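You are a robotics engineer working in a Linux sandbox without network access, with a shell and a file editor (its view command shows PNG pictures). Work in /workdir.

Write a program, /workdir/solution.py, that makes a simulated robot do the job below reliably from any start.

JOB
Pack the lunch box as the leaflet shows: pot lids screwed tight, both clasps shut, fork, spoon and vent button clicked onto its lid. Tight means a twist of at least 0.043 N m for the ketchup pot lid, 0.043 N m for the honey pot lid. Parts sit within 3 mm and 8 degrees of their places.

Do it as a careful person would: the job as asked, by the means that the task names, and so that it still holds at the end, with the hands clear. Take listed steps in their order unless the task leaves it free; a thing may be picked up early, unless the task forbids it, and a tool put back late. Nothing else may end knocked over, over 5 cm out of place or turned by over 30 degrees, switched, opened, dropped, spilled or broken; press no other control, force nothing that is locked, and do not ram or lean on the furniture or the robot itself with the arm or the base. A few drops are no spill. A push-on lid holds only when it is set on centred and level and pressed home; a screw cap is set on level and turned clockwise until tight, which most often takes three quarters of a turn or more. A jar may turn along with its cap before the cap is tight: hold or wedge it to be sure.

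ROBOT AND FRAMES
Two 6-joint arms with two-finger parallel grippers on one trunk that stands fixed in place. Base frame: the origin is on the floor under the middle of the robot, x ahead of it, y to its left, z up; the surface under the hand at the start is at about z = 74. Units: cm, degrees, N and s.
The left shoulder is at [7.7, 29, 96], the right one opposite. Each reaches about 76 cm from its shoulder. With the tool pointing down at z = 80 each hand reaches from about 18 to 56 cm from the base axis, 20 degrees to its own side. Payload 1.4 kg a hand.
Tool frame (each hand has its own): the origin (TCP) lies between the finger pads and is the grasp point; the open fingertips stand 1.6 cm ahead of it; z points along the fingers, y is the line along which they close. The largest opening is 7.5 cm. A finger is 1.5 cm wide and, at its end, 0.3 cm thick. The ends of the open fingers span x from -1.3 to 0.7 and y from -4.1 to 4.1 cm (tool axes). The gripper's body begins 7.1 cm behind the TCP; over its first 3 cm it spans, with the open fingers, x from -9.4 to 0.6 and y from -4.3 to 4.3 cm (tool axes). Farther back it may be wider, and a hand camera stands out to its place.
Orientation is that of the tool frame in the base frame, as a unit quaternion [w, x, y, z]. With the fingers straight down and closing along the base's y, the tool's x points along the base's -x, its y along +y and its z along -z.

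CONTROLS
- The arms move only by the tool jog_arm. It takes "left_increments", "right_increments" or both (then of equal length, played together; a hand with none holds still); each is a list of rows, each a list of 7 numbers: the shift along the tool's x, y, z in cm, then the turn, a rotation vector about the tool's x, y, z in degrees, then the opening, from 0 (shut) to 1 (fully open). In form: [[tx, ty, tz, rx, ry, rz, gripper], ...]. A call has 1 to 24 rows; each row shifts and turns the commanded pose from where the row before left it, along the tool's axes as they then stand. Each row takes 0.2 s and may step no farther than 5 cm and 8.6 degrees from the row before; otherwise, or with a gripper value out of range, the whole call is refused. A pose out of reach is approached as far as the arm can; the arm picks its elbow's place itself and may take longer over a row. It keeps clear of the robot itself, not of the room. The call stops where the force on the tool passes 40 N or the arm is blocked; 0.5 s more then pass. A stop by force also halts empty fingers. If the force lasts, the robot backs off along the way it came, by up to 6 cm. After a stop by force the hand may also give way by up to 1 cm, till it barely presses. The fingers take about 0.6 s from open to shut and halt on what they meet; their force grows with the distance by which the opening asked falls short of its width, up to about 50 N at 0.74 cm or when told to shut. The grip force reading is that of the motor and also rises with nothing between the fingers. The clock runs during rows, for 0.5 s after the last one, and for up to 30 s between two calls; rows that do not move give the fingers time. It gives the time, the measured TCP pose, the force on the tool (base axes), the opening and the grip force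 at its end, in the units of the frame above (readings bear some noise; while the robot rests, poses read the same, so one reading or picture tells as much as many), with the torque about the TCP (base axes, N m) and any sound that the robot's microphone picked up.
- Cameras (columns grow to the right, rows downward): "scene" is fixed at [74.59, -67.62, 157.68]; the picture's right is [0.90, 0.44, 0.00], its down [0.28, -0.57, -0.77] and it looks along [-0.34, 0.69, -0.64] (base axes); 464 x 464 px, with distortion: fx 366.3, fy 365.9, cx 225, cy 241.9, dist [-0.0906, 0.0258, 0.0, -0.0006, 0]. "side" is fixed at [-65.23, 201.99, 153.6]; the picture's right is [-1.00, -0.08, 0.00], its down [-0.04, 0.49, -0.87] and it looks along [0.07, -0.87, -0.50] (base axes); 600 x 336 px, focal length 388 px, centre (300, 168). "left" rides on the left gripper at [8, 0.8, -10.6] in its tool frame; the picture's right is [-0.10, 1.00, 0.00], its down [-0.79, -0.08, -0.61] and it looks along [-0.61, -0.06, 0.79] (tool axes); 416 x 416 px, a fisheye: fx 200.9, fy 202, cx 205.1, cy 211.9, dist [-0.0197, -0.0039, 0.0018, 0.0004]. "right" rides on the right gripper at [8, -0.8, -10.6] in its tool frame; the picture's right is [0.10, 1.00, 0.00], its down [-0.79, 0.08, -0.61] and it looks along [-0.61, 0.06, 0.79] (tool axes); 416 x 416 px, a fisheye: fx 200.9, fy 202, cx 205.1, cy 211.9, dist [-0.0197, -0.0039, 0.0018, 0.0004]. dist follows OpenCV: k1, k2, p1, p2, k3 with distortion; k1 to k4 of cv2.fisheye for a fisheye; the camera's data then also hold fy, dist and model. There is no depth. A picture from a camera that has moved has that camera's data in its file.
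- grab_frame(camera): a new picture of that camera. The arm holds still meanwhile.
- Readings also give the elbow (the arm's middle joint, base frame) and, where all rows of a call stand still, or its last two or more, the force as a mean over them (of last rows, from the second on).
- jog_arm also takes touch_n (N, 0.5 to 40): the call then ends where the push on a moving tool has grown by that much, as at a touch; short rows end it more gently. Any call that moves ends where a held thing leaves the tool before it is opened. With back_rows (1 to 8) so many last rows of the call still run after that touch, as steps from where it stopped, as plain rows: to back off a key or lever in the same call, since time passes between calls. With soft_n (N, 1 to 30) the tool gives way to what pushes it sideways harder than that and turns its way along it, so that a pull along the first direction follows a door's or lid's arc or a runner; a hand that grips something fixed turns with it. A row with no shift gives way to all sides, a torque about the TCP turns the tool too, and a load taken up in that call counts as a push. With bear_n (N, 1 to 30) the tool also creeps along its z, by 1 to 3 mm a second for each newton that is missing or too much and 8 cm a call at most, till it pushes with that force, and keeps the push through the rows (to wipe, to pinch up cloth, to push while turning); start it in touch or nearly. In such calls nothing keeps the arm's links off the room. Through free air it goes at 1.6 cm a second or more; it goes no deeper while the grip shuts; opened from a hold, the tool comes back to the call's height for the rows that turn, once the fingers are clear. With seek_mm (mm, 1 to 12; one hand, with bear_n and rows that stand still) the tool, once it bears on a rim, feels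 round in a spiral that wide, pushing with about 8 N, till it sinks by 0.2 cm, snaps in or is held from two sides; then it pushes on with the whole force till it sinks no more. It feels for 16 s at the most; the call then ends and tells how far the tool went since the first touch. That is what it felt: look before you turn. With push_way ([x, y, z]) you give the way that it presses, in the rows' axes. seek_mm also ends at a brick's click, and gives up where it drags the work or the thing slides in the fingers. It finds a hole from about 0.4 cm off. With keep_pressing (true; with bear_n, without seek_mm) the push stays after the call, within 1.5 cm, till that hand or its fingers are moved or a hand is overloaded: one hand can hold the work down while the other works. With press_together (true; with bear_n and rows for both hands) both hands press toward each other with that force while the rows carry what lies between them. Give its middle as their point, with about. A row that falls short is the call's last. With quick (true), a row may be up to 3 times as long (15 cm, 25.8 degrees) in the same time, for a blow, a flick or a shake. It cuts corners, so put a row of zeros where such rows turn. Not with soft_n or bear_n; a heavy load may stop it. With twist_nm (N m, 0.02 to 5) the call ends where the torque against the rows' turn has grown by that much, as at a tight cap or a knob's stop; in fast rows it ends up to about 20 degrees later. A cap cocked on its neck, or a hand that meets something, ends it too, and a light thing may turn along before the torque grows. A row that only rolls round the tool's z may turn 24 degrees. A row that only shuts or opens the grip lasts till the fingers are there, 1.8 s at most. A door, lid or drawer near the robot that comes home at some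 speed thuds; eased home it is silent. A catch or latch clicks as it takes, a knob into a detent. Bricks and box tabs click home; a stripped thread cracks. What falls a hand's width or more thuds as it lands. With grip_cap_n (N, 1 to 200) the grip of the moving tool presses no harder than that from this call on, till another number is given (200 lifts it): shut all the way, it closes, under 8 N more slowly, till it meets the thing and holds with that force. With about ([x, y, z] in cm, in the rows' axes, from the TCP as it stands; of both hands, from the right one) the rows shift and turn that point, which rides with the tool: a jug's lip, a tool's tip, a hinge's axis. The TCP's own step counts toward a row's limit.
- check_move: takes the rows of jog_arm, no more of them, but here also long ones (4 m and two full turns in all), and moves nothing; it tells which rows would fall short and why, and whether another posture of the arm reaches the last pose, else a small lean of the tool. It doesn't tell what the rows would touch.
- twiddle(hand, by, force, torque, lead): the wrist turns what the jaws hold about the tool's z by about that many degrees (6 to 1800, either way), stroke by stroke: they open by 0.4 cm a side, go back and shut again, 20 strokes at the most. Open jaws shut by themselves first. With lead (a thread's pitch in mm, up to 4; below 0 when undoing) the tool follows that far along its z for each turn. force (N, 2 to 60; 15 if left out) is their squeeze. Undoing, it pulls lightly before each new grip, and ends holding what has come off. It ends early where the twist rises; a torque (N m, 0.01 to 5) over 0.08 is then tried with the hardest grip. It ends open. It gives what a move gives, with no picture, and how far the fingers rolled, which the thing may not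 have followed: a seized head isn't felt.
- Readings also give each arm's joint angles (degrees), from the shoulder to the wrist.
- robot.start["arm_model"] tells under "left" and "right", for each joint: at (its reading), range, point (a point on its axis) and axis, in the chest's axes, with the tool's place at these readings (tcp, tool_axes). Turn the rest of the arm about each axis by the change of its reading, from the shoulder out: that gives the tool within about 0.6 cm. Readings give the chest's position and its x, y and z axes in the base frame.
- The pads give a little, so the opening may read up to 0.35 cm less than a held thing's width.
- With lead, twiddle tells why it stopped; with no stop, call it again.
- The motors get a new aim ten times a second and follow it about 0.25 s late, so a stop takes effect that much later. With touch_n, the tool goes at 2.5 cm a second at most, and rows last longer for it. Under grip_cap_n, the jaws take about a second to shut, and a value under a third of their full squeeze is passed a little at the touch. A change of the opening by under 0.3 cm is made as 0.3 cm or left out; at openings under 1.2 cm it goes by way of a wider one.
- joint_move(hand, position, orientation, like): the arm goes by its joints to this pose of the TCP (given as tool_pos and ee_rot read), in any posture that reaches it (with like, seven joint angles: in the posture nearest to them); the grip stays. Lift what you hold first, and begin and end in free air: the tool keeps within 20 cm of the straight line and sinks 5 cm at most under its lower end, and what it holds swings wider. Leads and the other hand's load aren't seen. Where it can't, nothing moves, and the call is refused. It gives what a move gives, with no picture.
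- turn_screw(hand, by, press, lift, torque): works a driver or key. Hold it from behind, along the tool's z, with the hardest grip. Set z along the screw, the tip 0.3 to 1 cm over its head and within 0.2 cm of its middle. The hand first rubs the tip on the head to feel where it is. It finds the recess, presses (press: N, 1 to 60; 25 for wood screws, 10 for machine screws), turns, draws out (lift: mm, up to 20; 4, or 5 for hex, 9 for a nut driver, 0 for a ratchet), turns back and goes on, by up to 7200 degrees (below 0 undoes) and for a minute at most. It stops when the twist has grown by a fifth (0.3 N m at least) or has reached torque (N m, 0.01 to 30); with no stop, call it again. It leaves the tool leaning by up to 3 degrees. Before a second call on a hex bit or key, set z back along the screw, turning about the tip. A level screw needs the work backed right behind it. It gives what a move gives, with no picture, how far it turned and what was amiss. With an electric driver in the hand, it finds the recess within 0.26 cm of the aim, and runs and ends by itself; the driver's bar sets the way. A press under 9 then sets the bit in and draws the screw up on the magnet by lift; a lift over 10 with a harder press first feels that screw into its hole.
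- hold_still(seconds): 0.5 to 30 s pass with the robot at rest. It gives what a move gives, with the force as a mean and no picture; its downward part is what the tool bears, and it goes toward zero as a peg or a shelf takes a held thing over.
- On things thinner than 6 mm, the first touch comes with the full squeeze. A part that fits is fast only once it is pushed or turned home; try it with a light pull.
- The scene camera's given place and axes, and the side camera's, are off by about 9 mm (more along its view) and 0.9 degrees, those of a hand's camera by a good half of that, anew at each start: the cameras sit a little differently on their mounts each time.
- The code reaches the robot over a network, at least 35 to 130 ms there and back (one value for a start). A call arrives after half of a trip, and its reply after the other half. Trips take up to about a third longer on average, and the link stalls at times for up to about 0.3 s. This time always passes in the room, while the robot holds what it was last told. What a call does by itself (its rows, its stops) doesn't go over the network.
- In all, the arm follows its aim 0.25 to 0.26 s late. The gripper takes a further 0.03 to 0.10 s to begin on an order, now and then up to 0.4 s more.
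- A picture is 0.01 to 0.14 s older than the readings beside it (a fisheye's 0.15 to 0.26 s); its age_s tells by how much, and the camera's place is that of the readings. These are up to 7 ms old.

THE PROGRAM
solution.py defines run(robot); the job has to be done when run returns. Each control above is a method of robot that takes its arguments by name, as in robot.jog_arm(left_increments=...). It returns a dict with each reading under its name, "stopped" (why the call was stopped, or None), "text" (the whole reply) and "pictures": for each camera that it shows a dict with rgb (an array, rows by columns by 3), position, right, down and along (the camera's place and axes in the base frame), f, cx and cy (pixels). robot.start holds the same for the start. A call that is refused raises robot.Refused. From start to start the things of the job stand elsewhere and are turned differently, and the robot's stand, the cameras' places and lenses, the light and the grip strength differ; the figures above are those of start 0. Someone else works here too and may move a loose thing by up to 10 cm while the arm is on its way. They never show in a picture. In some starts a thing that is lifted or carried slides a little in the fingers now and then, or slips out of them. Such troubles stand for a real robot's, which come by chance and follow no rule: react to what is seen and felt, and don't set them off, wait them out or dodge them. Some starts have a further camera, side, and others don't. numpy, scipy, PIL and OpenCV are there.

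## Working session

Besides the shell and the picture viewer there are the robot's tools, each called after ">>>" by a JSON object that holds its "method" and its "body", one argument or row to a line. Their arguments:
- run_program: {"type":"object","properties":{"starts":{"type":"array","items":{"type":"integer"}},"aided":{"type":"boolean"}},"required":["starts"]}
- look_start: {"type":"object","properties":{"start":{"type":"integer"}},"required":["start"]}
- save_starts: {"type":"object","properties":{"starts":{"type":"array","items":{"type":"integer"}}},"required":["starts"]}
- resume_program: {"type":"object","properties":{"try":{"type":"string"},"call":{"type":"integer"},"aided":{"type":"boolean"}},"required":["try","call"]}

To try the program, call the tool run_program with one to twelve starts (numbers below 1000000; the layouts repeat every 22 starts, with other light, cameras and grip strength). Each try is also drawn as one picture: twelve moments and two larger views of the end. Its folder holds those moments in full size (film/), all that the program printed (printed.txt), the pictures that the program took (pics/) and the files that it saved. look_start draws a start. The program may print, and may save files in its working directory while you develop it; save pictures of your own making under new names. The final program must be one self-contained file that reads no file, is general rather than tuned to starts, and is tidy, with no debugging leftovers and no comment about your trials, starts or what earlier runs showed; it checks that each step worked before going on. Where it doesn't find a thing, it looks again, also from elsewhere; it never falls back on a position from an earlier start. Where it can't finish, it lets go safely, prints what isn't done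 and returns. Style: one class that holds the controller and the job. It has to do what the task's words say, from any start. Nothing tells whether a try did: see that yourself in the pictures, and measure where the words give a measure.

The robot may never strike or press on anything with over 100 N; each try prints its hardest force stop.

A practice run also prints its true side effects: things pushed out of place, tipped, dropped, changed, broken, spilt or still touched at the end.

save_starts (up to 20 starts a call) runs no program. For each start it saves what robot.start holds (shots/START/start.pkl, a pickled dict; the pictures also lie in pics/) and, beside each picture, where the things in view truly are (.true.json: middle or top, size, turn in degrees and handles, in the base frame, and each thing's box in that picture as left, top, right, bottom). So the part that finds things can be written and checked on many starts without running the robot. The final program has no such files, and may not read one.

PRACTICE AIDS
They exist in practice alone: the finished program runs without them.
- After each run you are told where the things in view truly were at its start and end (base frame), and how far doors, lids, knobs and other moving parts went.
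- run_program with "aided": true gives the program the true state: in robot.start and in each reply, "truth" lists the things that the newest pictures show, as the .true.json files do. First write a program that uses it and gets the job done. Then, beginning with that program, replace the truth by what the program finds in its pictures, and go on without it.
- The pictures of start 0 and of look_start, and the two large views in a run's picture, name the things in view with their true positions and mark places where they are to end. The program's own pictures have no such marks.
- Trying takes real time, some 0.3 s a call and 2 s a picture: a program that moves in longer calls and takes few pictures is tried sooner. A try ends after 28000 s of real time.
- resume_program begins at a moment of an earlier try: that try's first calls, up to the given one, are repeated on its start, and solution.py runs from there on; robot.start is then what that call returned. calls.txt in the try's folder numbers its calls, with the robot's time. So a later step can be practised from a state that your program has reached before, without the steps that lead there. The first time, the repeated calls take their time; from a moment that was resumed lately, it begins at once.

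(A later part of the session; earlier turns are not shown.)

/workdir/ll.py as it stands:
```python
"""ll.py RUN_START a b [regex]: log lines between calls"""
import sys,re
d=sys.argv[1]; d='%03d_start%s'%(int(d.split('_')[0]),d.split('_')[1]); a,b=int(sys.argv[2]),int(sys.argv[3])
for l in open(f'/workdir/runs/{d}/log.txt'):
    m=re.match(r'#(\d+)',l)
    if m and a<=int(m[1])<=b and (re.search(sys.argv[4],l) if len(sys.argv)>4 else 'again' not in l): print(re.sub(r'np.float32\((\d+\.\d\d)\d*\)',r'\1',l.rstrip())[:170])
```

View /workdir/runs/054_start38/film.png

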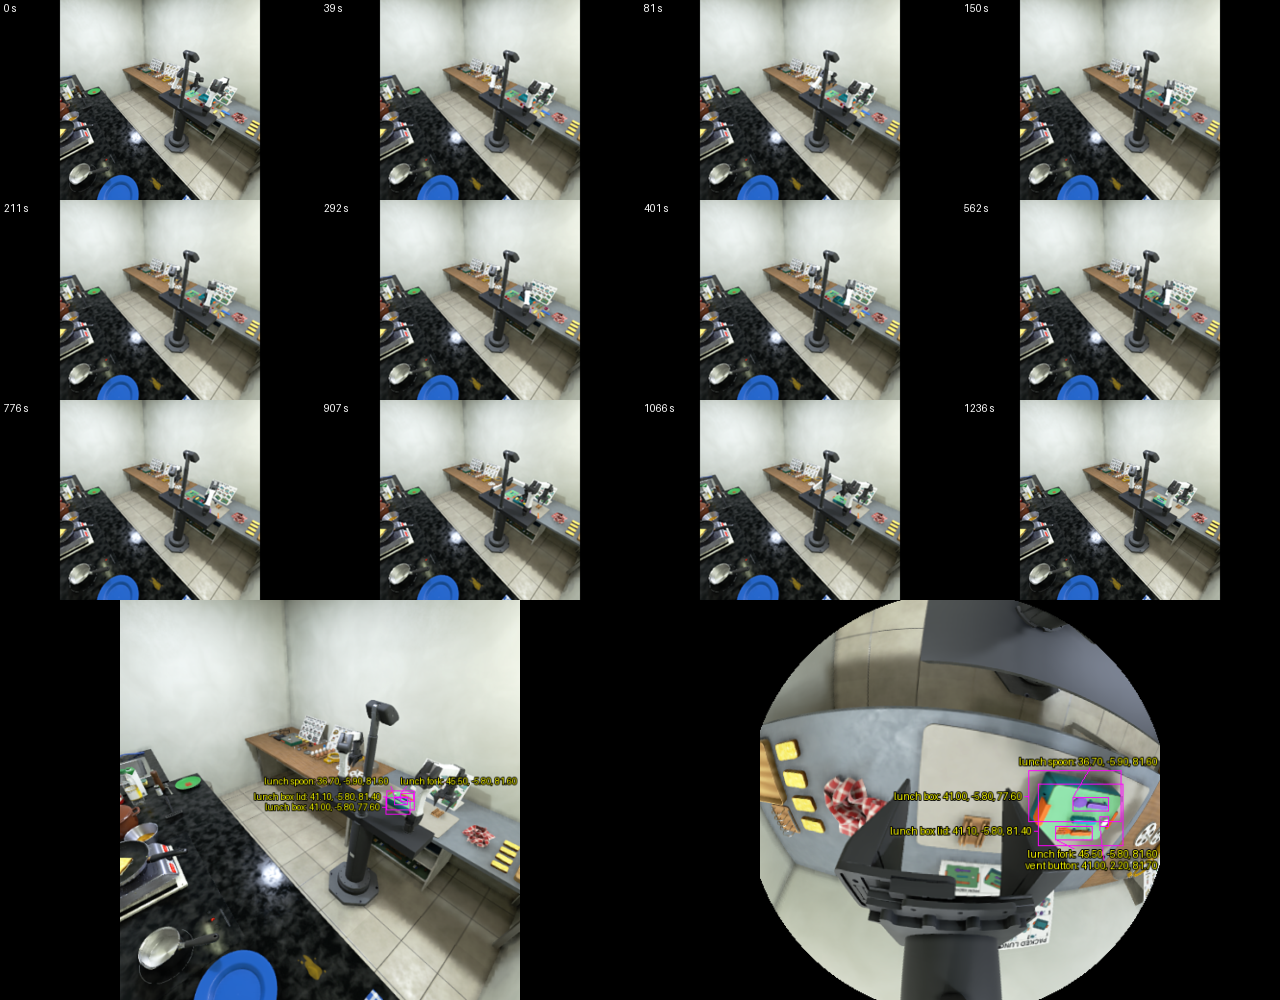

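```bash
cd /workdir
cat t_cl.py | head -20; python ll.py 54_41 0 1100 "tomato" | cut -c1-150; python t_cl.py 54 1 | cut -c1-200
```

```text
"""t_cl.py RUN regex: clutch sequences (width/force per call) by cap"""
from dev2 import *
import glob,re
caps=[float(a) for a in sys.argv[2:]]
for d in sorted(glob.glob('runs/%03d_*'%int(sys.argv[1]))):
    C=loadcalls(d); i=1
    while i<len(C):
        n,k,r=C[i]
        if k.get('grip_cap_n') in caps and n=='jog_arm':
            h=[x for x in('left','right') if x+'_increments' in k][0]; j=i
            w0=next(C[m][2][h+'_width'] for m in range(i-1,-1,-1) if h+'_width' in C[m][2])
            seq=[]
            while j<len(C) and C[j][1].get('grip_cap_n')==k['grip_cap_n']: seq.append('%.2f/%.1f'%(C[j][2][h+'_width'],C[j][2][h+'_grasp_force'])); j+=1
            nx=['%.2f/%.1f'%(C[m][2][h+'_width'],C[m][2][h+'_grasp_force']) for m in range(j,min(j+2,len(C))) if h+'_width' in C[m][2]]
            print(d[-7:],i,h[0],'cap',k['grip_cap_n'],'from',w0,' '.join(seq),'|',' '.join(nx)); i=j
        else: i+=1
#66 found tomato [43.7 -10.4 74.7] 1.07
#160 PLAN tomato right 0.10 0.00 1.50
#162 locate tomato [-.10 .00 .05 .03 -.02 -1.60] 0.01 1.00 0.13
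#170 measure tomato [-.07 .01 .01 .09 -.16 -.08] 1.00 0.18
#177 locate tomato [-.08 -.07 .00 -.21 -.04 -2.66] 0.01 0.88 0.52
#688 SAVED tomato
#688 PLAN tomato right 1.40 14.00 1.50
#690 locate tomato [0.01 .03 -.02 -.01 -.01 4.50] 0.02 0.82 0.43
#698 measure tomato [-.07 .01 -.02 .01 -.08 .21] 1.00 0.35
#701 measure tomato [-.01 .03 -.01 -.04 -.02 .27] 0.79 0.63
#714 inspect tomato [0.09 -.05 .02 .28 -.35 1.11] 0.62 0.47 (0.94, 262.62)
#714 inspect tomato [0.09 -.05 .02 .28 -.35 1.11] 0.62 0.47 (0.98, 301.14)
#714 END tomato 0.63 [0.07 -.05 .02 .28 -.35 1.11] [0.10 3.50 .80 -20.0 .00]
start38 416 r cap 1 from 4.71 2.85/1.3 | 2.85/1.4 2.85/0.9
start39 442 r cap 1 from 4.71 2.85/2.4 | 2.85/2.4 2.85/2.9
start40 164 r cap 1 from 4.78 2.90/1.7 | 2.90/1.4 2.90/1.9
start40 601 r cap 1 from 4.74 2.59/6.2 | 2.59/5.4 2.59/6.2
start41 167 r cap 1 from 4.76 2.46/4.7 | 2.46/5.2 2.46/5.1
start41 695 r cap 1 from 4.73 2.58/2.5 | 2.58/2.1 2.58/2.3
start42 430 r cap 1 from 4.77 2.74/3.8 | 2.74/3.4 2.74/3.2
start43 421 r cap 1 from 4.19 2.75/3.1 | 2.75/2.9 2.75/3.6
start44 127 r cap 1 from 4.69 2.84/2.6 | 2.84/2.0 2.84/2.3
start44 433 l cap 1 from 4.78 2.87/0.5 | 2.87/0.9 2.87/0.9
start45 548 r cap 1 from 4.79 2.92/1.1 | 2.92/1.2 2.92/1.1
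```

```bash
cd /workdir && python t_l2.py bread 54 | cut -c1-130; python t_l2.py cheese 54 | cut -c1-130; python t_l2.py "purple cup" 54 | cut -c1-130; python t_l2.py "pink cup" 54 | cut -c1-130;  python t_l2.py "tomato" 54 | tail -1; python t_l2.py "ice pack" 54 | tail -1
```

```text
054_38 r7. bel [-.   -.06  .34] true [ .1  -.17] z3.1 rel [-.   -.06] end [-.   -.06] tx [ . -1.]
054_38 r7. bel [ .   -.02  .31] true [-.    .04] z4.6 rel [-.    .04] end [-.    .04] tx [ . -1.]
054_39 r. bel [-.02 -.01  .37] true [ .02 -.01] z3.0 rel [.11 .03] end [-.12  .03] tx [-.  1.]
054_39 r. bel [ .03 -.03  .27] true [.06 .12] z4.3 rel [.06 .12] end [.06 .12] tx [-.  1.]
054_40 r7. bel [-.05  .02  .31] true [-.05  .09] z2.9 rel [-.05  .09] end [-.05  .09] tx [. 1.]
054_40 r7. bel [-.   -.02  .33] true [.   .22] z4.6 rel [-.03  .31] end [.1  .26] tx [. 1.]
054_41 r28 bel [.02 .01 .69] true [ .1 -.1] z3.4 rel [ .2 -.1] end [ .2 -.1] tx [ .1 -1. ]
054_41 r28 bel [ .05 -.06  .12] true [-.  -.2] z4.3 rel [-.  -.2] end [ .3 -.3] tx [ .1 -1. ]
054_41 l. bel [-.02 -.08  .26] true [-.  -.1] z4.5 rel [-.  -.1] end [-.  -.1] tx [-. -1.]
054_42 r14 bel [.01 .   .28] true [ .01 -.04] z2.8 rel [ .01 -.04] end [ .01 -.04] tx [-. -1.]
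054_42 r14 bel [ .06 -.05  .4 ] true [ .06 -.17] z4.7 rel [-.03 -.13] end [ .06 -.17] tx [ . -1.]
054_43 r7. bel [ .02 -.04  .17] true [-.1   .24] z2.9 rel [-.1   .24] end [-.1   .24] tx [. 1.]
054_43 r. bel [ .02 -.06  .17] true [-.    .04] z4.4 rel [-.    .04] end [-.1   .04] tx [. 1.]
054_44 r14 bel [ .02 -.03  .12] true [ .01 -.17] z2.8 rel [ .01 -.17] end [ .01 -.17] tx [-.1 -1. ]
054_44 r21 bel [ .03 -.03  .07] true [ .01 -.17] z4.3 rel [ .01 -.17] end [ .01 -.17] tx [-. -1.]
054_45 r14 bel [-.   -.04  .34] true [-.06 -.17] z3.0 rel [ .03 -.15] end [ .03 -.15] tx [-. -1.]
054_45 r14 bel [.03 .05 .4 ] true [-.15  .22] z4.5 rel [-.25  .19] end [-.25  .19] tx [-. -1.]
054_45 l7. bel [.13 .23 .98] true [-.06  .24] z5.2 rel [-.12  .53] end [-.12  .53] tx [ . -1.]
054_45 l7. bel [ .   -.1   .21] true [-.09 -.08] z4.5 rel [-.06 -.17] end [-.16 -.2 ] tx [ . -1.]
tool axes: true-believed, release shift, rise shift [0.11 0.   0.   0.   0.   0.  ] [0.1  0.08 0.08 0.06 0.03 0.09]
054_38 r. bel [-.04  .05  .88] true [-.06  .1 ] z2.6 rel [-.06  .2 ] end [-.06  .2 ] tx [ .7 -.7]
054_39 r14 bel [-.03 -.05  1.01] true [ .14 -.11] z2.6 rel [ .14 -.11] end [ .14 -.11] tx [-.9  .5]
054_40 r. bel [ .07 -.03  .83] true [ .   -.04] z2.7 rel [ .1 -. ] end [ .1 -. ] tx [ .9 -.5]
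054_41 r7. bel [-.01 -.04  .92] true [-.2 -.1] z2.5 rel [-.2 -.1] end [-.2 -.1] tx [ .8 -.7]
054_42 r14 bel [-.01  .06  1.  ] true [-.06  .02] z2.8 rel [-.06  .02] end [-.06  .02] tx [ .3 -1. ]
054_43 l7. bel [-.01 -.01  .8 ] true [-.16  .1 ] z2.6 rel [-.16  .1 ] end [-.16  .1 ] tx [ 1.  -.3]
054_44 l14 bel [ .02 -.04  1.02] true [-.    .02] z2.8 rel [-.    .02] end [-.    .02] tx [-.9 -.5]
054_45 r7. bel [.03 .   .67] true [-.09 -.01] z2.5 rel [-.36 -.18] end [-.36 -.18] tx [ .7 -.7]
tool axes: true-believed, release shift, rise shift [-0.06 -0.05  0.    0.    0.    0.  ] [0.07 0.07 0.04 0.11 0.   0.  ]
054_38 r. bel [-.06  .05  .28] true [-.06 -.1 ] z2.0 rel [-.06 -.1 ] end [-.06 -.1 ] tx [ . -1.]
054_39 r14 bel [ .06 -.03  .26] true [ .1  -.02] z2.0 rel [ .1  -.02] end [ .1  -.02] tx [-.1  1. ]
054_40 r. bel [-.01 -.05  .45] true [ .04 -.13] z2.1 rel [ .04 -.13] end [ .04 -.13] tx [-. -1.]
054_41 r7. bel [-.04  .    .34] true [-.1 -.1] z2.0 rel [-.1 -.1] end [-.1 -.1] tx [ .1 -1. ]
054_42 r7. bel [ .04 -.02  .21] true [ .03 -.02] z1.9 rel [ .03 -.02] end [ .03 -.02] tx [-. -1.]
054_43 r7. bel [ .02 -.03  .26] true [-.06  .2 ] z2.0 rel [-.06  .2 ] end [-.06  .2 ] tx [. 1.]
054_44 r. bel [.   .08 .43] true [-.04 -.08] z2.1 rel [-.    .02] end [-.    .02] tx [-.1 -1. ]
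054_45 r. bel [ .03 -.01  .23] true [-.09 -.01] z1.9 rel [-.07 -.11] end [-.07 -.11] tx [ . -1.]
tool axes: true-believed, release shift, rise shift [ 0.09 -0.02  0.    0.    0.    0.  ] [0.08 0.06 0.05 0.01 0.   0.  ]
054_38 r14 bel [-.   -.01  .33] true [ .06 -.1 ] z2.1 rel [ .06 -.1 ] end [ .06 -.1 ] tx [ . -1.]
054_39 r. bel [-.05  .02  .37] true [.08 .11] z1.8 rel [.08 .11] end [.08 .11] tx [-.  1.]
054_40 l14 bel [-.02 -.05  .33] true [ .03 -.05] z2.1 rel [ .03 -.05] end [ .03 -.05] tx [ . -1.]
054_41 l7. bel [-.   -.01  .22] true [ .  -.1] z1.9 rel [ .  -.1] end [ .  -.1] tx [ . -1.]
054_42 l14 bel [-.01 -.02  .44] true [ .02 -.11] z2.1 rel [ .02 -.11] end [ .02 -.11] tx [ . -1.]
054_43 l. bel [ .04 -.01  .22] true [-.04  .1 ] z1.9 rel [-.04  .1 ] end [-.04  .1 ] tx [-.  1.]
054_44 r14 bel [-.02 -.08  .13] true [.04 .08] z1.7 rel [.04 .08] end [.04 .08] tx [-. -1.]
054_45 r7. bel [-.02 -.01  .3 ] true [-.08 -.13] z2.1 rel [-.08 -.13] end [-.08 -.13] tx [ . -1.]
tool axes: true-believed, release shift, rise shift [0.09 0.04 0.   0.   0.   0.  ] [0.09 0.07 0.   0.   0.   0.  ]
tool axes: true-believed, release shift, rise shift [ 0.05 -0.01  0.07  0.    0.    0.  ] [0.07 0.04 0.07 0.06 0.   0.  ]
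tool axes: true-believed, release shift, rise shift [ 0.03 -0.03  0.    0.    0.    0.  ] [0.08 0.04 0.03 0.   0.   0.  ]
```

```bash
cd /workdir && ls && wc -l src/*.py
```

```text
boxfits.pkl
build.py
cal.pkl
cal0.pkl
cam.py
crop.py
dev.py
dev2.py
ed.py
ex
lay.py
lg.py
ll.py
mkr.sh
mounts.pkl
ortho.py
pics
replay.py
runs
shots
show.py
solution.py
src
src_ctx10_start
src_ctx11_start
src_ctx12_start
src_ctx13_start
src_ctx14_start
src_ctx8_start
src_ctx9_start
start0
t_b1.py
t_b2.py
t_bm.py
t_box.py
t_br.py
t_c.py
t_cal.py
t_cal2.py
t_cal3.py
t_cal4.py
t_ch.py
t_ch2.py
t_circ.py
t_cl.py
t_col.py
t_d1.py
t_du.py
t_dv.py
t_ekf.py
t_end.py
t_f2.py
t_f3.py
t_fin.py
t_fing.py
t_fr.py
t_g2.py
t_g3.py
t_g4.py
t_g5.py
t_g6.py
t_g7.py
t_g8.py
t_geo.py
t_hold.py
t_ih.py
t_ih2.py
t_k.py
t_kin.py
t_kp.py
t_l1.py
t_l2.py
t_lay.py
t_lead.py
t_leaf.py
t_leaf2.py
t_lid.py
t_m.py
t_mv.py
t_nb.py
t_p1.py
t_p2.py
t_p3.py
t_path.py
t_pl.py
t_pl2.py
t_pl3.py
t_rim.py
t_room.py
t_s1.py
t_s10.py
t_s11.py
t_s2.py
t_s3.py
t_s4.py
t_s5.py
t_s6.py
t_s7.py
t_s8.py
t_s9.py
t_sc.py
t_sl.py
t_soft.py
t_sv.py
t_t.py
t_tk.py
t_tom.py
t_tool.py
t_tr.py
t_v.py
t_vb.py
t_w.py
t_x.py
t_x2.py
t_y.py
v
v7.pkl
vv.py
   212 src/a_geom.py
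   316 src/b_vision.py
   299 src/c_parts.py
   244 src/d_control.py
    44 src/e_see.py
    30 src/f_views.py
   154 src/g_survey.py
   127 src/h_find.py
   182 src/i_plan.py
   234 src/j_handle.py
   314 src/k_steps.py
    55 src/l_job.py
  2211 total
```

```bash
cd /workdir && cat src/k_steps.py src/l_job.py
```

```text
    # ------------------------------------------------------------ the steps of the job

    def bring_box(self):
        """Clears the way and slides the box to where both hands reach it well."""
        goal = self.workplace()
        self.note("GOAL", goal[:2, 3], heading(goal))
        if np.allclose(goal, self.box.T):
            self.station = goal
            return
        for part, spot in self.parking(goal):
            if spot.cost == np.inf:
                raise RuntimeError(f"there is no place for the {part.name}")
            self.set_aside(part, spot)
        plan = self.pick(self.box, self.effort("box", goal, self.room("box", goal, self.things(self.box))))
        if any(self.in_the_way(part, goal[None])[0] for part in self.loose()):
            raise RuntimeError("the box's way is no longer clear")
        arm, end = plan.arm, goal @ inv(self.box.in_hand)
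        self.go(arm, moved(self.tool(arm), 0.5 * Z), moved(end, 0.5 * Z), end, pace=1.0)
        self.release(arm, 1.5)
        self.box.T = pose((*self.box.T[:2, 3], MAT), heading(self.box.T) * Z)
        self.rise(arm, MAT + 9)
        self.loosen_box(1.0, 4)
        self.seen_box(self.look(arm))
        self.note("box at", gap(self.box.T, goal))
        self.station = self.box.T

    def fetch(self, step):
        """Takes up the part for a step, by way of a free place if no one hand can do it all."""
        part, spot, _ = self.choose(step)
        part.step, room = step, self.seat_room(step)
        if spot:
            self.set_aside(part, spot)
        plan = self.pick(part, self.seating(step, self.box.T, room))
        self.lift(plan.arm)
        plan.room = room[plan.grip, plan.put]
        plan.efforts = self.effort(step.name, self.box.T @ step.place, room)[plan.side, plan.grip]
        return plan

    def pack(self, step):
        """Puts a step's part in its place, and takes it up again for as long as it is seen to sit badly."""
        while True:
            part, _, cost = self.choose(step)
            if part.packed is not None and (part.fault < 1 or part.puts > (0 if step.way == "screw" else 3) or cost > 30):
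                break
            if not self.lid_on and (self.station is None or norm(gap(self.box.T, self.station)[:2]) > 3 or cost > 30):
                self.bring_box()
                save(self, "box")
            self.put(step)
        self.steps.pop(0)
        if part.fault > 1.4:
            self.doubtful.append(step.name)
        if step.way == "cover":
            self.lid_on = [solid(carry(step.place, body.points), body.colour) for body in [LID_PLATE] + LID_BODIES[1:]]

    def put(self, step):
        """Brings a step's part to its place, lets go and looks how it sits."""
        plan = self.fetch(step)
        arm, part = plan.arm, plan.arm.held
        place = step.place @ holds(step.name).turns[plan.put]
        aim = place.copy()
        if step.on:
            aim[:2, 3] += (self.named(step.on)[0].packed - place)[:2, 3] / 2
        getattr(self, step.way)(arm, moved(aim, step.drop * Z), plan)
        if arm.held:
            self.note("put", self.astray(arm, aim), arm.q[2], plan.room)
            self.release(arm, plan.room)
        part.packed, part.puts = aim, part.puts + 1
        self.rise(arm, MAT + max(7.5, place[2, 3] + 5))
        part.fault = self.fault(part, place, self.confirm(part, self.look(arm), self.look_across(arm, part)))

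    def fault(self, part, place, support):
        """How badly a packed part is seen to sit; below 1 if it is well in its place."""
        kind, way = KINDS[part.name], part.step.way
        point = pose(kind.size[2] * (1 if way == "slot" else 0.5) * Z)
        miss = gap(part.packed @ point, place @ point)
        if way == "slot":  # the ribs hold it exactly, if it is between them at all
            fault = max(abs(miss[0]) / 0.5, abs(miss[2]) / 0.6, abs(miss[5]) / 4, (1 - support) / 0.4)
            part.packed = place if fault < 1 else part.packed
        else:
            fault = max(norm(miss[:2]) / 0.28, abs(miss[2] - 0.06) / {"cover": 0.17, "click": 0.19}.get(way, 0.38),
                        norm(miss[3:5]) / {"cover": 1.1, "seat": 11}.get(way, 7),
                        abs(miss[5]) / 6 * (kind.period > 0), (1 - support) / 0.6)
            if abs(miss[2]) < 0.35 and norm(miss[3:5]) < 11:  # it stands level, and its middle shows most surely
                part.packed = nudged(place, miss * (1, 1, 0, 0, 0, 1))
        self.note("END", part.name, fault, miss, *true_local(self, part.name))
        return fault

    def look_across(self, arm, part):
        """A picture of a part just put down, with the hand swung a quarter turn about it."""
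        T = moved(self.tool(arm), Z)
        T = turned(T, carry(inv(T), self.where(part)[:3, 3]), -np.copysign(80, arm.q[5] * SIDE[arm.hand]))
        return self.look_from(arm, self.within_reach(arm, T, 40))

    def bring(self, arm, place):
        """Carries the held part to over its place; gives the tool pose that puts it there."""
        for _ in range(3):
            expected = self.box.T @ place @ inv(arm.held.in_hand)
            self.travel(arm, moved(expected, max(7 - place[2, 3], 2.8) * Z))
            goal = self.sighted(arm, place, 0.12)
            if norm(gap(goal, expected)[:2]) < 1.2:
                break
        return goal

    def aligned(self, arm, place, goal, height):
        """Lines the held part up over its place, at the height where it begins to enter; gives the goal anew."""
        hides = arm.held.name == "box lid"
        if hides:  # the box shows only past a lid that is held askew
            self.go(arm, self.within_reach(arm, self.askew(arm, moved(goal, 2 * Z), 32)), pace=1.3)
            goal = self.sighted(arm, place, 0.03)
            self.go(arm, moved(goal, 2 * Z), pace=1.3, rest=0)
        foot = arm.held.in_hand[:3, 3]
        self.poise(arm, moved(goal, height * Z), foot, 0.06, 0.55)
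        if self.above(arm, goal, foot) < height:
            self.sink(arm, moved(goal, (height + 0.4) * Z), foot)
        if not hides:
            goal = self.sighted(arm, place, 0.03)
        self.trim(arm, moved(goal, height * Z), arm.held.in_hand[:3, 3], 0.035)
        self.note("aligned", self.astray(arm, place))
        return goal

    @staticmethod
    def askew(arm, T, angle):
        """Tool pose T turned about the held part, the way that eases the wrist."""
        return turned(T, arm.held.in_hand[:3, 3], -np.copysign(angle, arm.q[5] * SIDE[arm.hand]))

    def lay(self, arm, place, plan):
        """Holds the part just over its place, no deeper than the fingers go, until it hangs there with the joints at ease."""
        part, plan.room = arm.held, 0
        deepest = place @ holds(part.name).grips[plan.grip]

        def hanging(goal):
            return moved(goal, max((self.seen @ deepest - goal)[2, 3] + 0.1, -0.05) * Z), part.in_hand[:3, 3]
        goal, foot = hanging(self.bring(arm, place))
        self.poise(arm, goal, foot, 0.1, by=[moved(goal, max(6 - place[2, 3], 1.5) * Z)])
        goal, foot = hanging(self.sighted(arm, place, 0.05))
        self.note("anew", self.astray(arm, place))
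        for count in range(6):
            self.trim(arm, goal if count < 4 else moved(goal, self.above(arm, goal, foot) * Z), foot, 0.04)
            if count < 4:
                self.sink(arm, goal, foot, 3, 0.22)
            self.grip(arm, 0)
            self.note("hangs", self.astray(arm, place))
            if norm(self.astray(arm, place)[:2]) < 0.08 and abs(self.above(arm, goal, foot)) < 0.18 + 0.08 * count:
                return

    def slot(self, arm, place, plan):
        """A divider is as long as the box is wide, so it passes the rim askew and is turned square over the ribs."""
        goal = self.bring(arm, place)
        for shift in DITHER:
            foot = arm.held.in_hand[:3, 3]
            self.poise(arm, moved(goal, RIB_TOP * Z), foot, 0.12, 1.6)
            askew = self.askew(arm, moved(goal, (RIB_TOP + 0.42) * Z), 22)
            self.trim(arm, askew, foot, 0.08)
            self.note("askew", self.astray(arm, place))
            if self.sink(arm, askew, foot, 4) < 0.2:
                self.note("under rim", self.astray(arm, place))
                self.trim(arm, moved(goal, (RIB_TOP + 0.1) * Z), foot, 0.07)
                goal, foot = self.sighted(arm, place, 0.03), arm.held.in_hand[:3, 3]
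                aim = moved(goal, self.seen[:3, 0] * shift[0])
                self.trim(arm, moved(aim, RIB_TOP * Z), foot, 0.035)
                self.note("aligned", self.astray(arm, place))
                if abs(self.astray(arm, place)[5]) < 1.2 and self.above(arm, goal, foot) < RIB_TOP + 0.7 \
                        and self.sink(arm, moved(aim, (RIB_TOP - 0.6) * Z), foot, 3) < 0.3:
                    self.note("rib", self.astray(arm, place))
                    self.go(arm, moved(goal, -0.1 * Z), pace=0.7)
                    if self.sink(arm, goal, foot) < 0.45:
                        return
            self.note("stuck", self.astray(arm, place))
            self.back_off(arm, RIB_TOP + 2.2 - self.above(arm, goal, foot))
            goal = self.sighted(arm, place, 0.12)
        raise LookupError("the divider does not go into its place")

    def insert(self, arm, place, goal, height, rim):
        """Lowers the held part into its seat; while it stays up on a rim, lifts it and aims a little differently."""
        for shift in DITHER:
            goal = moved(self.aligned(arm, moved(place, shift), goal, height), -self.seen[:3, :3] @ shift)
            foot = arm.held.in_hand[:3, 3]
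            self.sink(arm, moved(goal, self.seen[:3, :3] @ shift - 0.05 * Z), foot, 4)
            self.note("sunk", self.astray(arm, place))
            if self.above(arm, goal, foot) < rim:
                return goal
            self.back_off(arm, 1.0)
        raise LookupError(f"the {arm.held.name} does not go into its place")

    def seat(self, arm, place, plan):
        goal = self.bring(arm, place)
        self.go(arm, moved(goal, 5.5 * Z), pace=1.3, rest=0)
        self.insert(arm, place, goal, 0.55, 0.3)

    def screw(self, arm, place, plan):
        """Turns the lid on stroke by stroke, bearing down so that the pot holds still, until the twist has risen."""
        self.insert(arm, moved(place, THREAD * Z), self.bring(arm, moved(place, THREAD * Z)), 0.8, 0.3)
        lid, foot = arm.held, arm.held.in_hand[:3, 3]
        free = np.roll(plan.efforts < plan.efforts[plan.put] + 3, -plan.put)
        behind, ahead = (TURN_STEP * int(np.cumprod(run[:6]).sum()) for run in (free[1:], free[:0:-1]))
        start, wound, twists = 0, 0, []
        while wound < 1100 and (wound < 540 or min(twists[-2:]) < np.mean(sorted(twists)[:2]) + 0.05):
            centre = moved(self.seen @ place, THREAD * (1 - 0.7 * min(wound / 300, 1)) * Z)
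            if wound:
                self.grip(arm, KINDS[lid.name].width + 0.6)
                self.send((arm, self.led(arm, self.arc(arm, centre, -ahead, start))), rest=1)
                self.note("back", self.astray(arm, place))
                arm.aim = arm.aim + np.clip(arm.q - arm.expected, -1, 1) / 2
                self.clutch(arm, lid)
            path = self.arc(arm, centre, start, -ahead)
            aims = self.led(arm, path[:1] * 2 + path)
            self.send((arm, [aim + self.strain(arm, aim, -min(7 + 8 * k, 15 if wound < 400 else 18) * Z, foot) for k, aim in enumerate(aims)]))
            wound += start + ahead
            twists.append(self.reply[arm.hand + "_torque"][2])
            self.note("stroke", wound, self.astray(arm, place), arm.width, arm.force, twists[-1])
            self.send((arm, np.linspace(arm.aim, aims[-1], 3)[1:]), rest=0)
            start = min(behind, 120 - ahead)

    def arc(self, arm, centre, start, end):
        """Joint angles that turn the held part about its upright axis."""
        path = [self.joints(arm, centre @ pose(turn=angle * Z) @ inv(arm.held.in_hand))
                for angle in np.linspace(start, end, int(abs(end - start) / 6.5) + 2)]
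        if any(q is None for q in path):
            raise RuntimeError("a place is out of reach")
        return path

    def press_home(self, arm, force):
        """Pushes down harder and harder, up to a force, and eases off."""
        q = arm.q.copy()
        if not self.push(arm, [*np.linspace(4, force, 7), force, force], TIP * Z):
            self.note("press", gap(self.tool(arm), true_tool(arm.hand, q, arm.way, self.errors(arm))), arm.force)
            self.push(arm, (force / 2, 0, 0), TIP * Z, q)

    def cover(self, arm, place, plan):
        """The lid hides the box under it, so the box is first sighted with the lid held to one side."""
        aside = -11 * self.box.T[:3, 1] * np.sign(self.box.T[0, 1])
        self.travel(arm, moved(self.box.T @ place @ inv(arm.held.in_hand), aside + 2.6 * Z))
        goal = self.sighted(arm, place, 0.12)
        self.go(arm, moved(goal, 2.4 * Z), pace=2, rest=0)
        self.insert(arm, place, goal, 0.7, 0.3)
        self.press_home(arm, 22)

    def click(self, arm, place, plan):
        goal = self.bring(arm, place)
        for _ in range(3):
            goal = self.insert(arm, place, goal, 0.75, 0.38)
            self.press_home(arm, 29)
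            if self.above(arm, goal, arm.held.in_hand[:3, 3]) < 0.25:
                return

    # ------------------------------------------------------------ the clasps

    def clasp_end(self, arm):
        return int(np.sign(self.box.T[1, 0])) * SIDE[arm.hand]

    def at_clasp(self, arm, axes, radius, angle):
        """The tool pose with the shut fingers' tip at a radius and an angle about the hinge of the arm's clasp."""
        tip = carry(self.box.T @ clasp_frame(self.clasp_end(arm), angle), radius * X)
        return pose(tip - axes @ (TIP * Z), axes)

    def clasp_axes(self, arm):
        """The easiest way for the hand to lean so that its fingers point at the clasp from outside."""
        def awkward(yaw, roll, pitch):
            axes = rot((wrapped(heading(self.box.T) + 90, 180) + yaw) * Z) @ rot(-roll * SIDE[arm.hand] * X) \
                @ tool_axes(0, pitch)
            joints = [self.joints(arm, self.at_clasp(arm, axes, *at), 6) for at in ((4.5, -15), (2.4, 85), (7, 50))]
            if any(q is None for q in joints):
                return np.inf, axes
            return (max(65 - min(q[2] for q in joints), 0) / 15) ** 2 + (yaw / 20) ** 2 + (pitch / 20) ** 2 \
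                + ((roll - 58) / 12) ** 2, axes
        cost, axes = min((awkward(yaw, roll, pitch) for yaw in (-20, -10, 0, 10, 20) for roll in (46, 52, 58)
                          for pitch in (0, 10, 20, 30)), key=lambda way: way[0])
        if cost == np.inf:
            raise RuntimeError("a clasp is out of reach")
        return axes

    def swing(self, leans, places, pace):
        """Takes the fingertips of both hands through the same places about their clasps' hinges."""
        return self.send(*[self.route(arm, [self.at_clasp(arm, axes, *at) for at in places], pace)
                           for arm, axes in zip(self.arms, leans)], grip_cap_n=10)

    def clasp_angle(self, view, end):
        """How far a clasp is raised, by a picture."""
        view = Record(**{**vars(view), "blockers": own_body(view) + [(body, self.box.T) for body in [BOX_SHELL] + self.lid_on]})
        return max(np.linspace(CLASP_OPEN, CLASP_SHUT, 13), key=lambda angle: rating(
            fit([(view, clasp(end, angle))], self.box.T, (0.08, 0.08, 0.05, 0.1, 0.1, 0.2), (3, 2))))

    def shut_clasps(self):
        """Swings both clasps up and pushes them home against each other, so that the box stays put."""
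        leans, clicks = [self.clasp_axes(arm) for arm in self.arms], self.clicks
        for arm, axes in zip(self.arms, leans):
            arm.opening, arm.home = 0, False
            self.travel(arm, self.at_clasp(arm, axes, 7, 50))
            self.seen_box(self.look(arm))
        self.swing(leans, [(4.6, 0), (4.2, -18)], 1.5)
        for arm, axes in zip(self.arms, leans):
            self.note("under", gap(self.tool(arm), self.at_clasp(arm, axes, 4.2, -18)), arm.q)
        self.swing(leans, [(2.5, -27)] + [(2.35, angle) for angle in range(-10, 80, 17)], 0.7)
        for force in (4, 8, 12, 16, 20, 24, 28, 31):
            stopped = self.send(*[(arm, [self.bearing(
                arm, self.joints(arm, self.at_clasp(arm, axes, 2.3, 81)),
                force * (-self.clasp_end(arm) * self.box.T[:3, 0] - 0.2 * Z), TIP * Z)]) for arm, axes in zip(self.arms, leans)])
            if stopped or self.clicks >= clicks + 2:
                break
        for arm, axes in zip(self.arms, leans):
            self.note("shove", force, gap(self.tool(arm), self.at_clasp(arm, axes, 2.3, 81)), arm.force)
        self.send(*[(arm, np.linspace(arm.aim, arm.q, 4)[1:]) for arm in self.arms], rest=0)
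        self.swing(leans, [(4.5, 50), (7, 50)], 1.5)
        self.clasps = {1: CLASP_SHUT, -1: CLASP_SHUT}
        self.loosen_box(0.6, 3)
        for arm in self.arms:
            view = self.look(arm)
            self.seen_box(view)
            self.clasps[self.clasp_end(arm)] = self.clasp_angle(view, self.clasp_end(arm))
            self.note("shut", view.support, self.clasps, self.clicks - clicks, view=view)
        if self.clicks >= clicks + 2:
            self.clasps = {1: CLASP_SHUT, -1: CLASP_SHUT}
        if min(self.clasps.values()) < CLASP_SHUT:
            raise LookupError("a clasp is still open")
    # ------------------------------------------------------------ the job

    def let_go(self):
        """Puts back whatever is held, and takes both hands clear."""
        for arm in self.arms:
            if arm.held is self.box:
                self.release(arm, 1.5)
            elif arm.held:
                self.lift(arm)
                self.set_down(arm, arm.held.T)
            elif not arm.opening:
                self.grip(arm, min(arm.width + 0.6, WIDEST))
            if self.lowest(arm, self.tool(arm)) < MAT + 8:
                self.rise(arm, MAT + 9)
        for arm in self.arms:
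            arm.opening = WIDEST
            self.retire(arm)

    def attempt(self, task, *arguments):
        """Does a task, starting afresh after each mishap; tells whether it got done.

        A LookupError means that a thing is not where it is thought to be, which calls for a look round.
        """
        lost = False
        for count in range(6):
            try:
                if count:
                    self.let_go()
                if self.parts and (lost or count > 1):
                    self.look_again()
                task(*arguments)
                return True
            except (LookupError, RuntimeError, self.robot.Refused) as trouble:
                print(f"Trying again: {trouble}.")
                self.note("TROUBLE", trouble, where(trouble))
                lost = isinstance(trouble, LookupError)
        return False

    def run(self):
        working = self.attempt(self.survey)
        save(self, "survey")
        self.resume(working)

    def resume(self, working):
        while working and self.steps:
            if self.lid_on and min(self.clasps.values()) < CLASP_SHUT:
                working = self.attempt(self.shut_clasps)
            else:
                working = self.attempt(self.pack, self.steps[0])
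            save(self, self.steps[0].name if self.steps else "end")
        self.attempt(self.let_go)
        left = [step.name for step in self.steps] + ["clasps"] * int(min(self.clasps.values()) < CLASP_SHUT)
        if self.doubtful:
            print("May not sit exactly in place:", ", ".join(self.doubtful))
        print("Not done: " + ", ".join(left) if left else "The lunch box is packed.")
```

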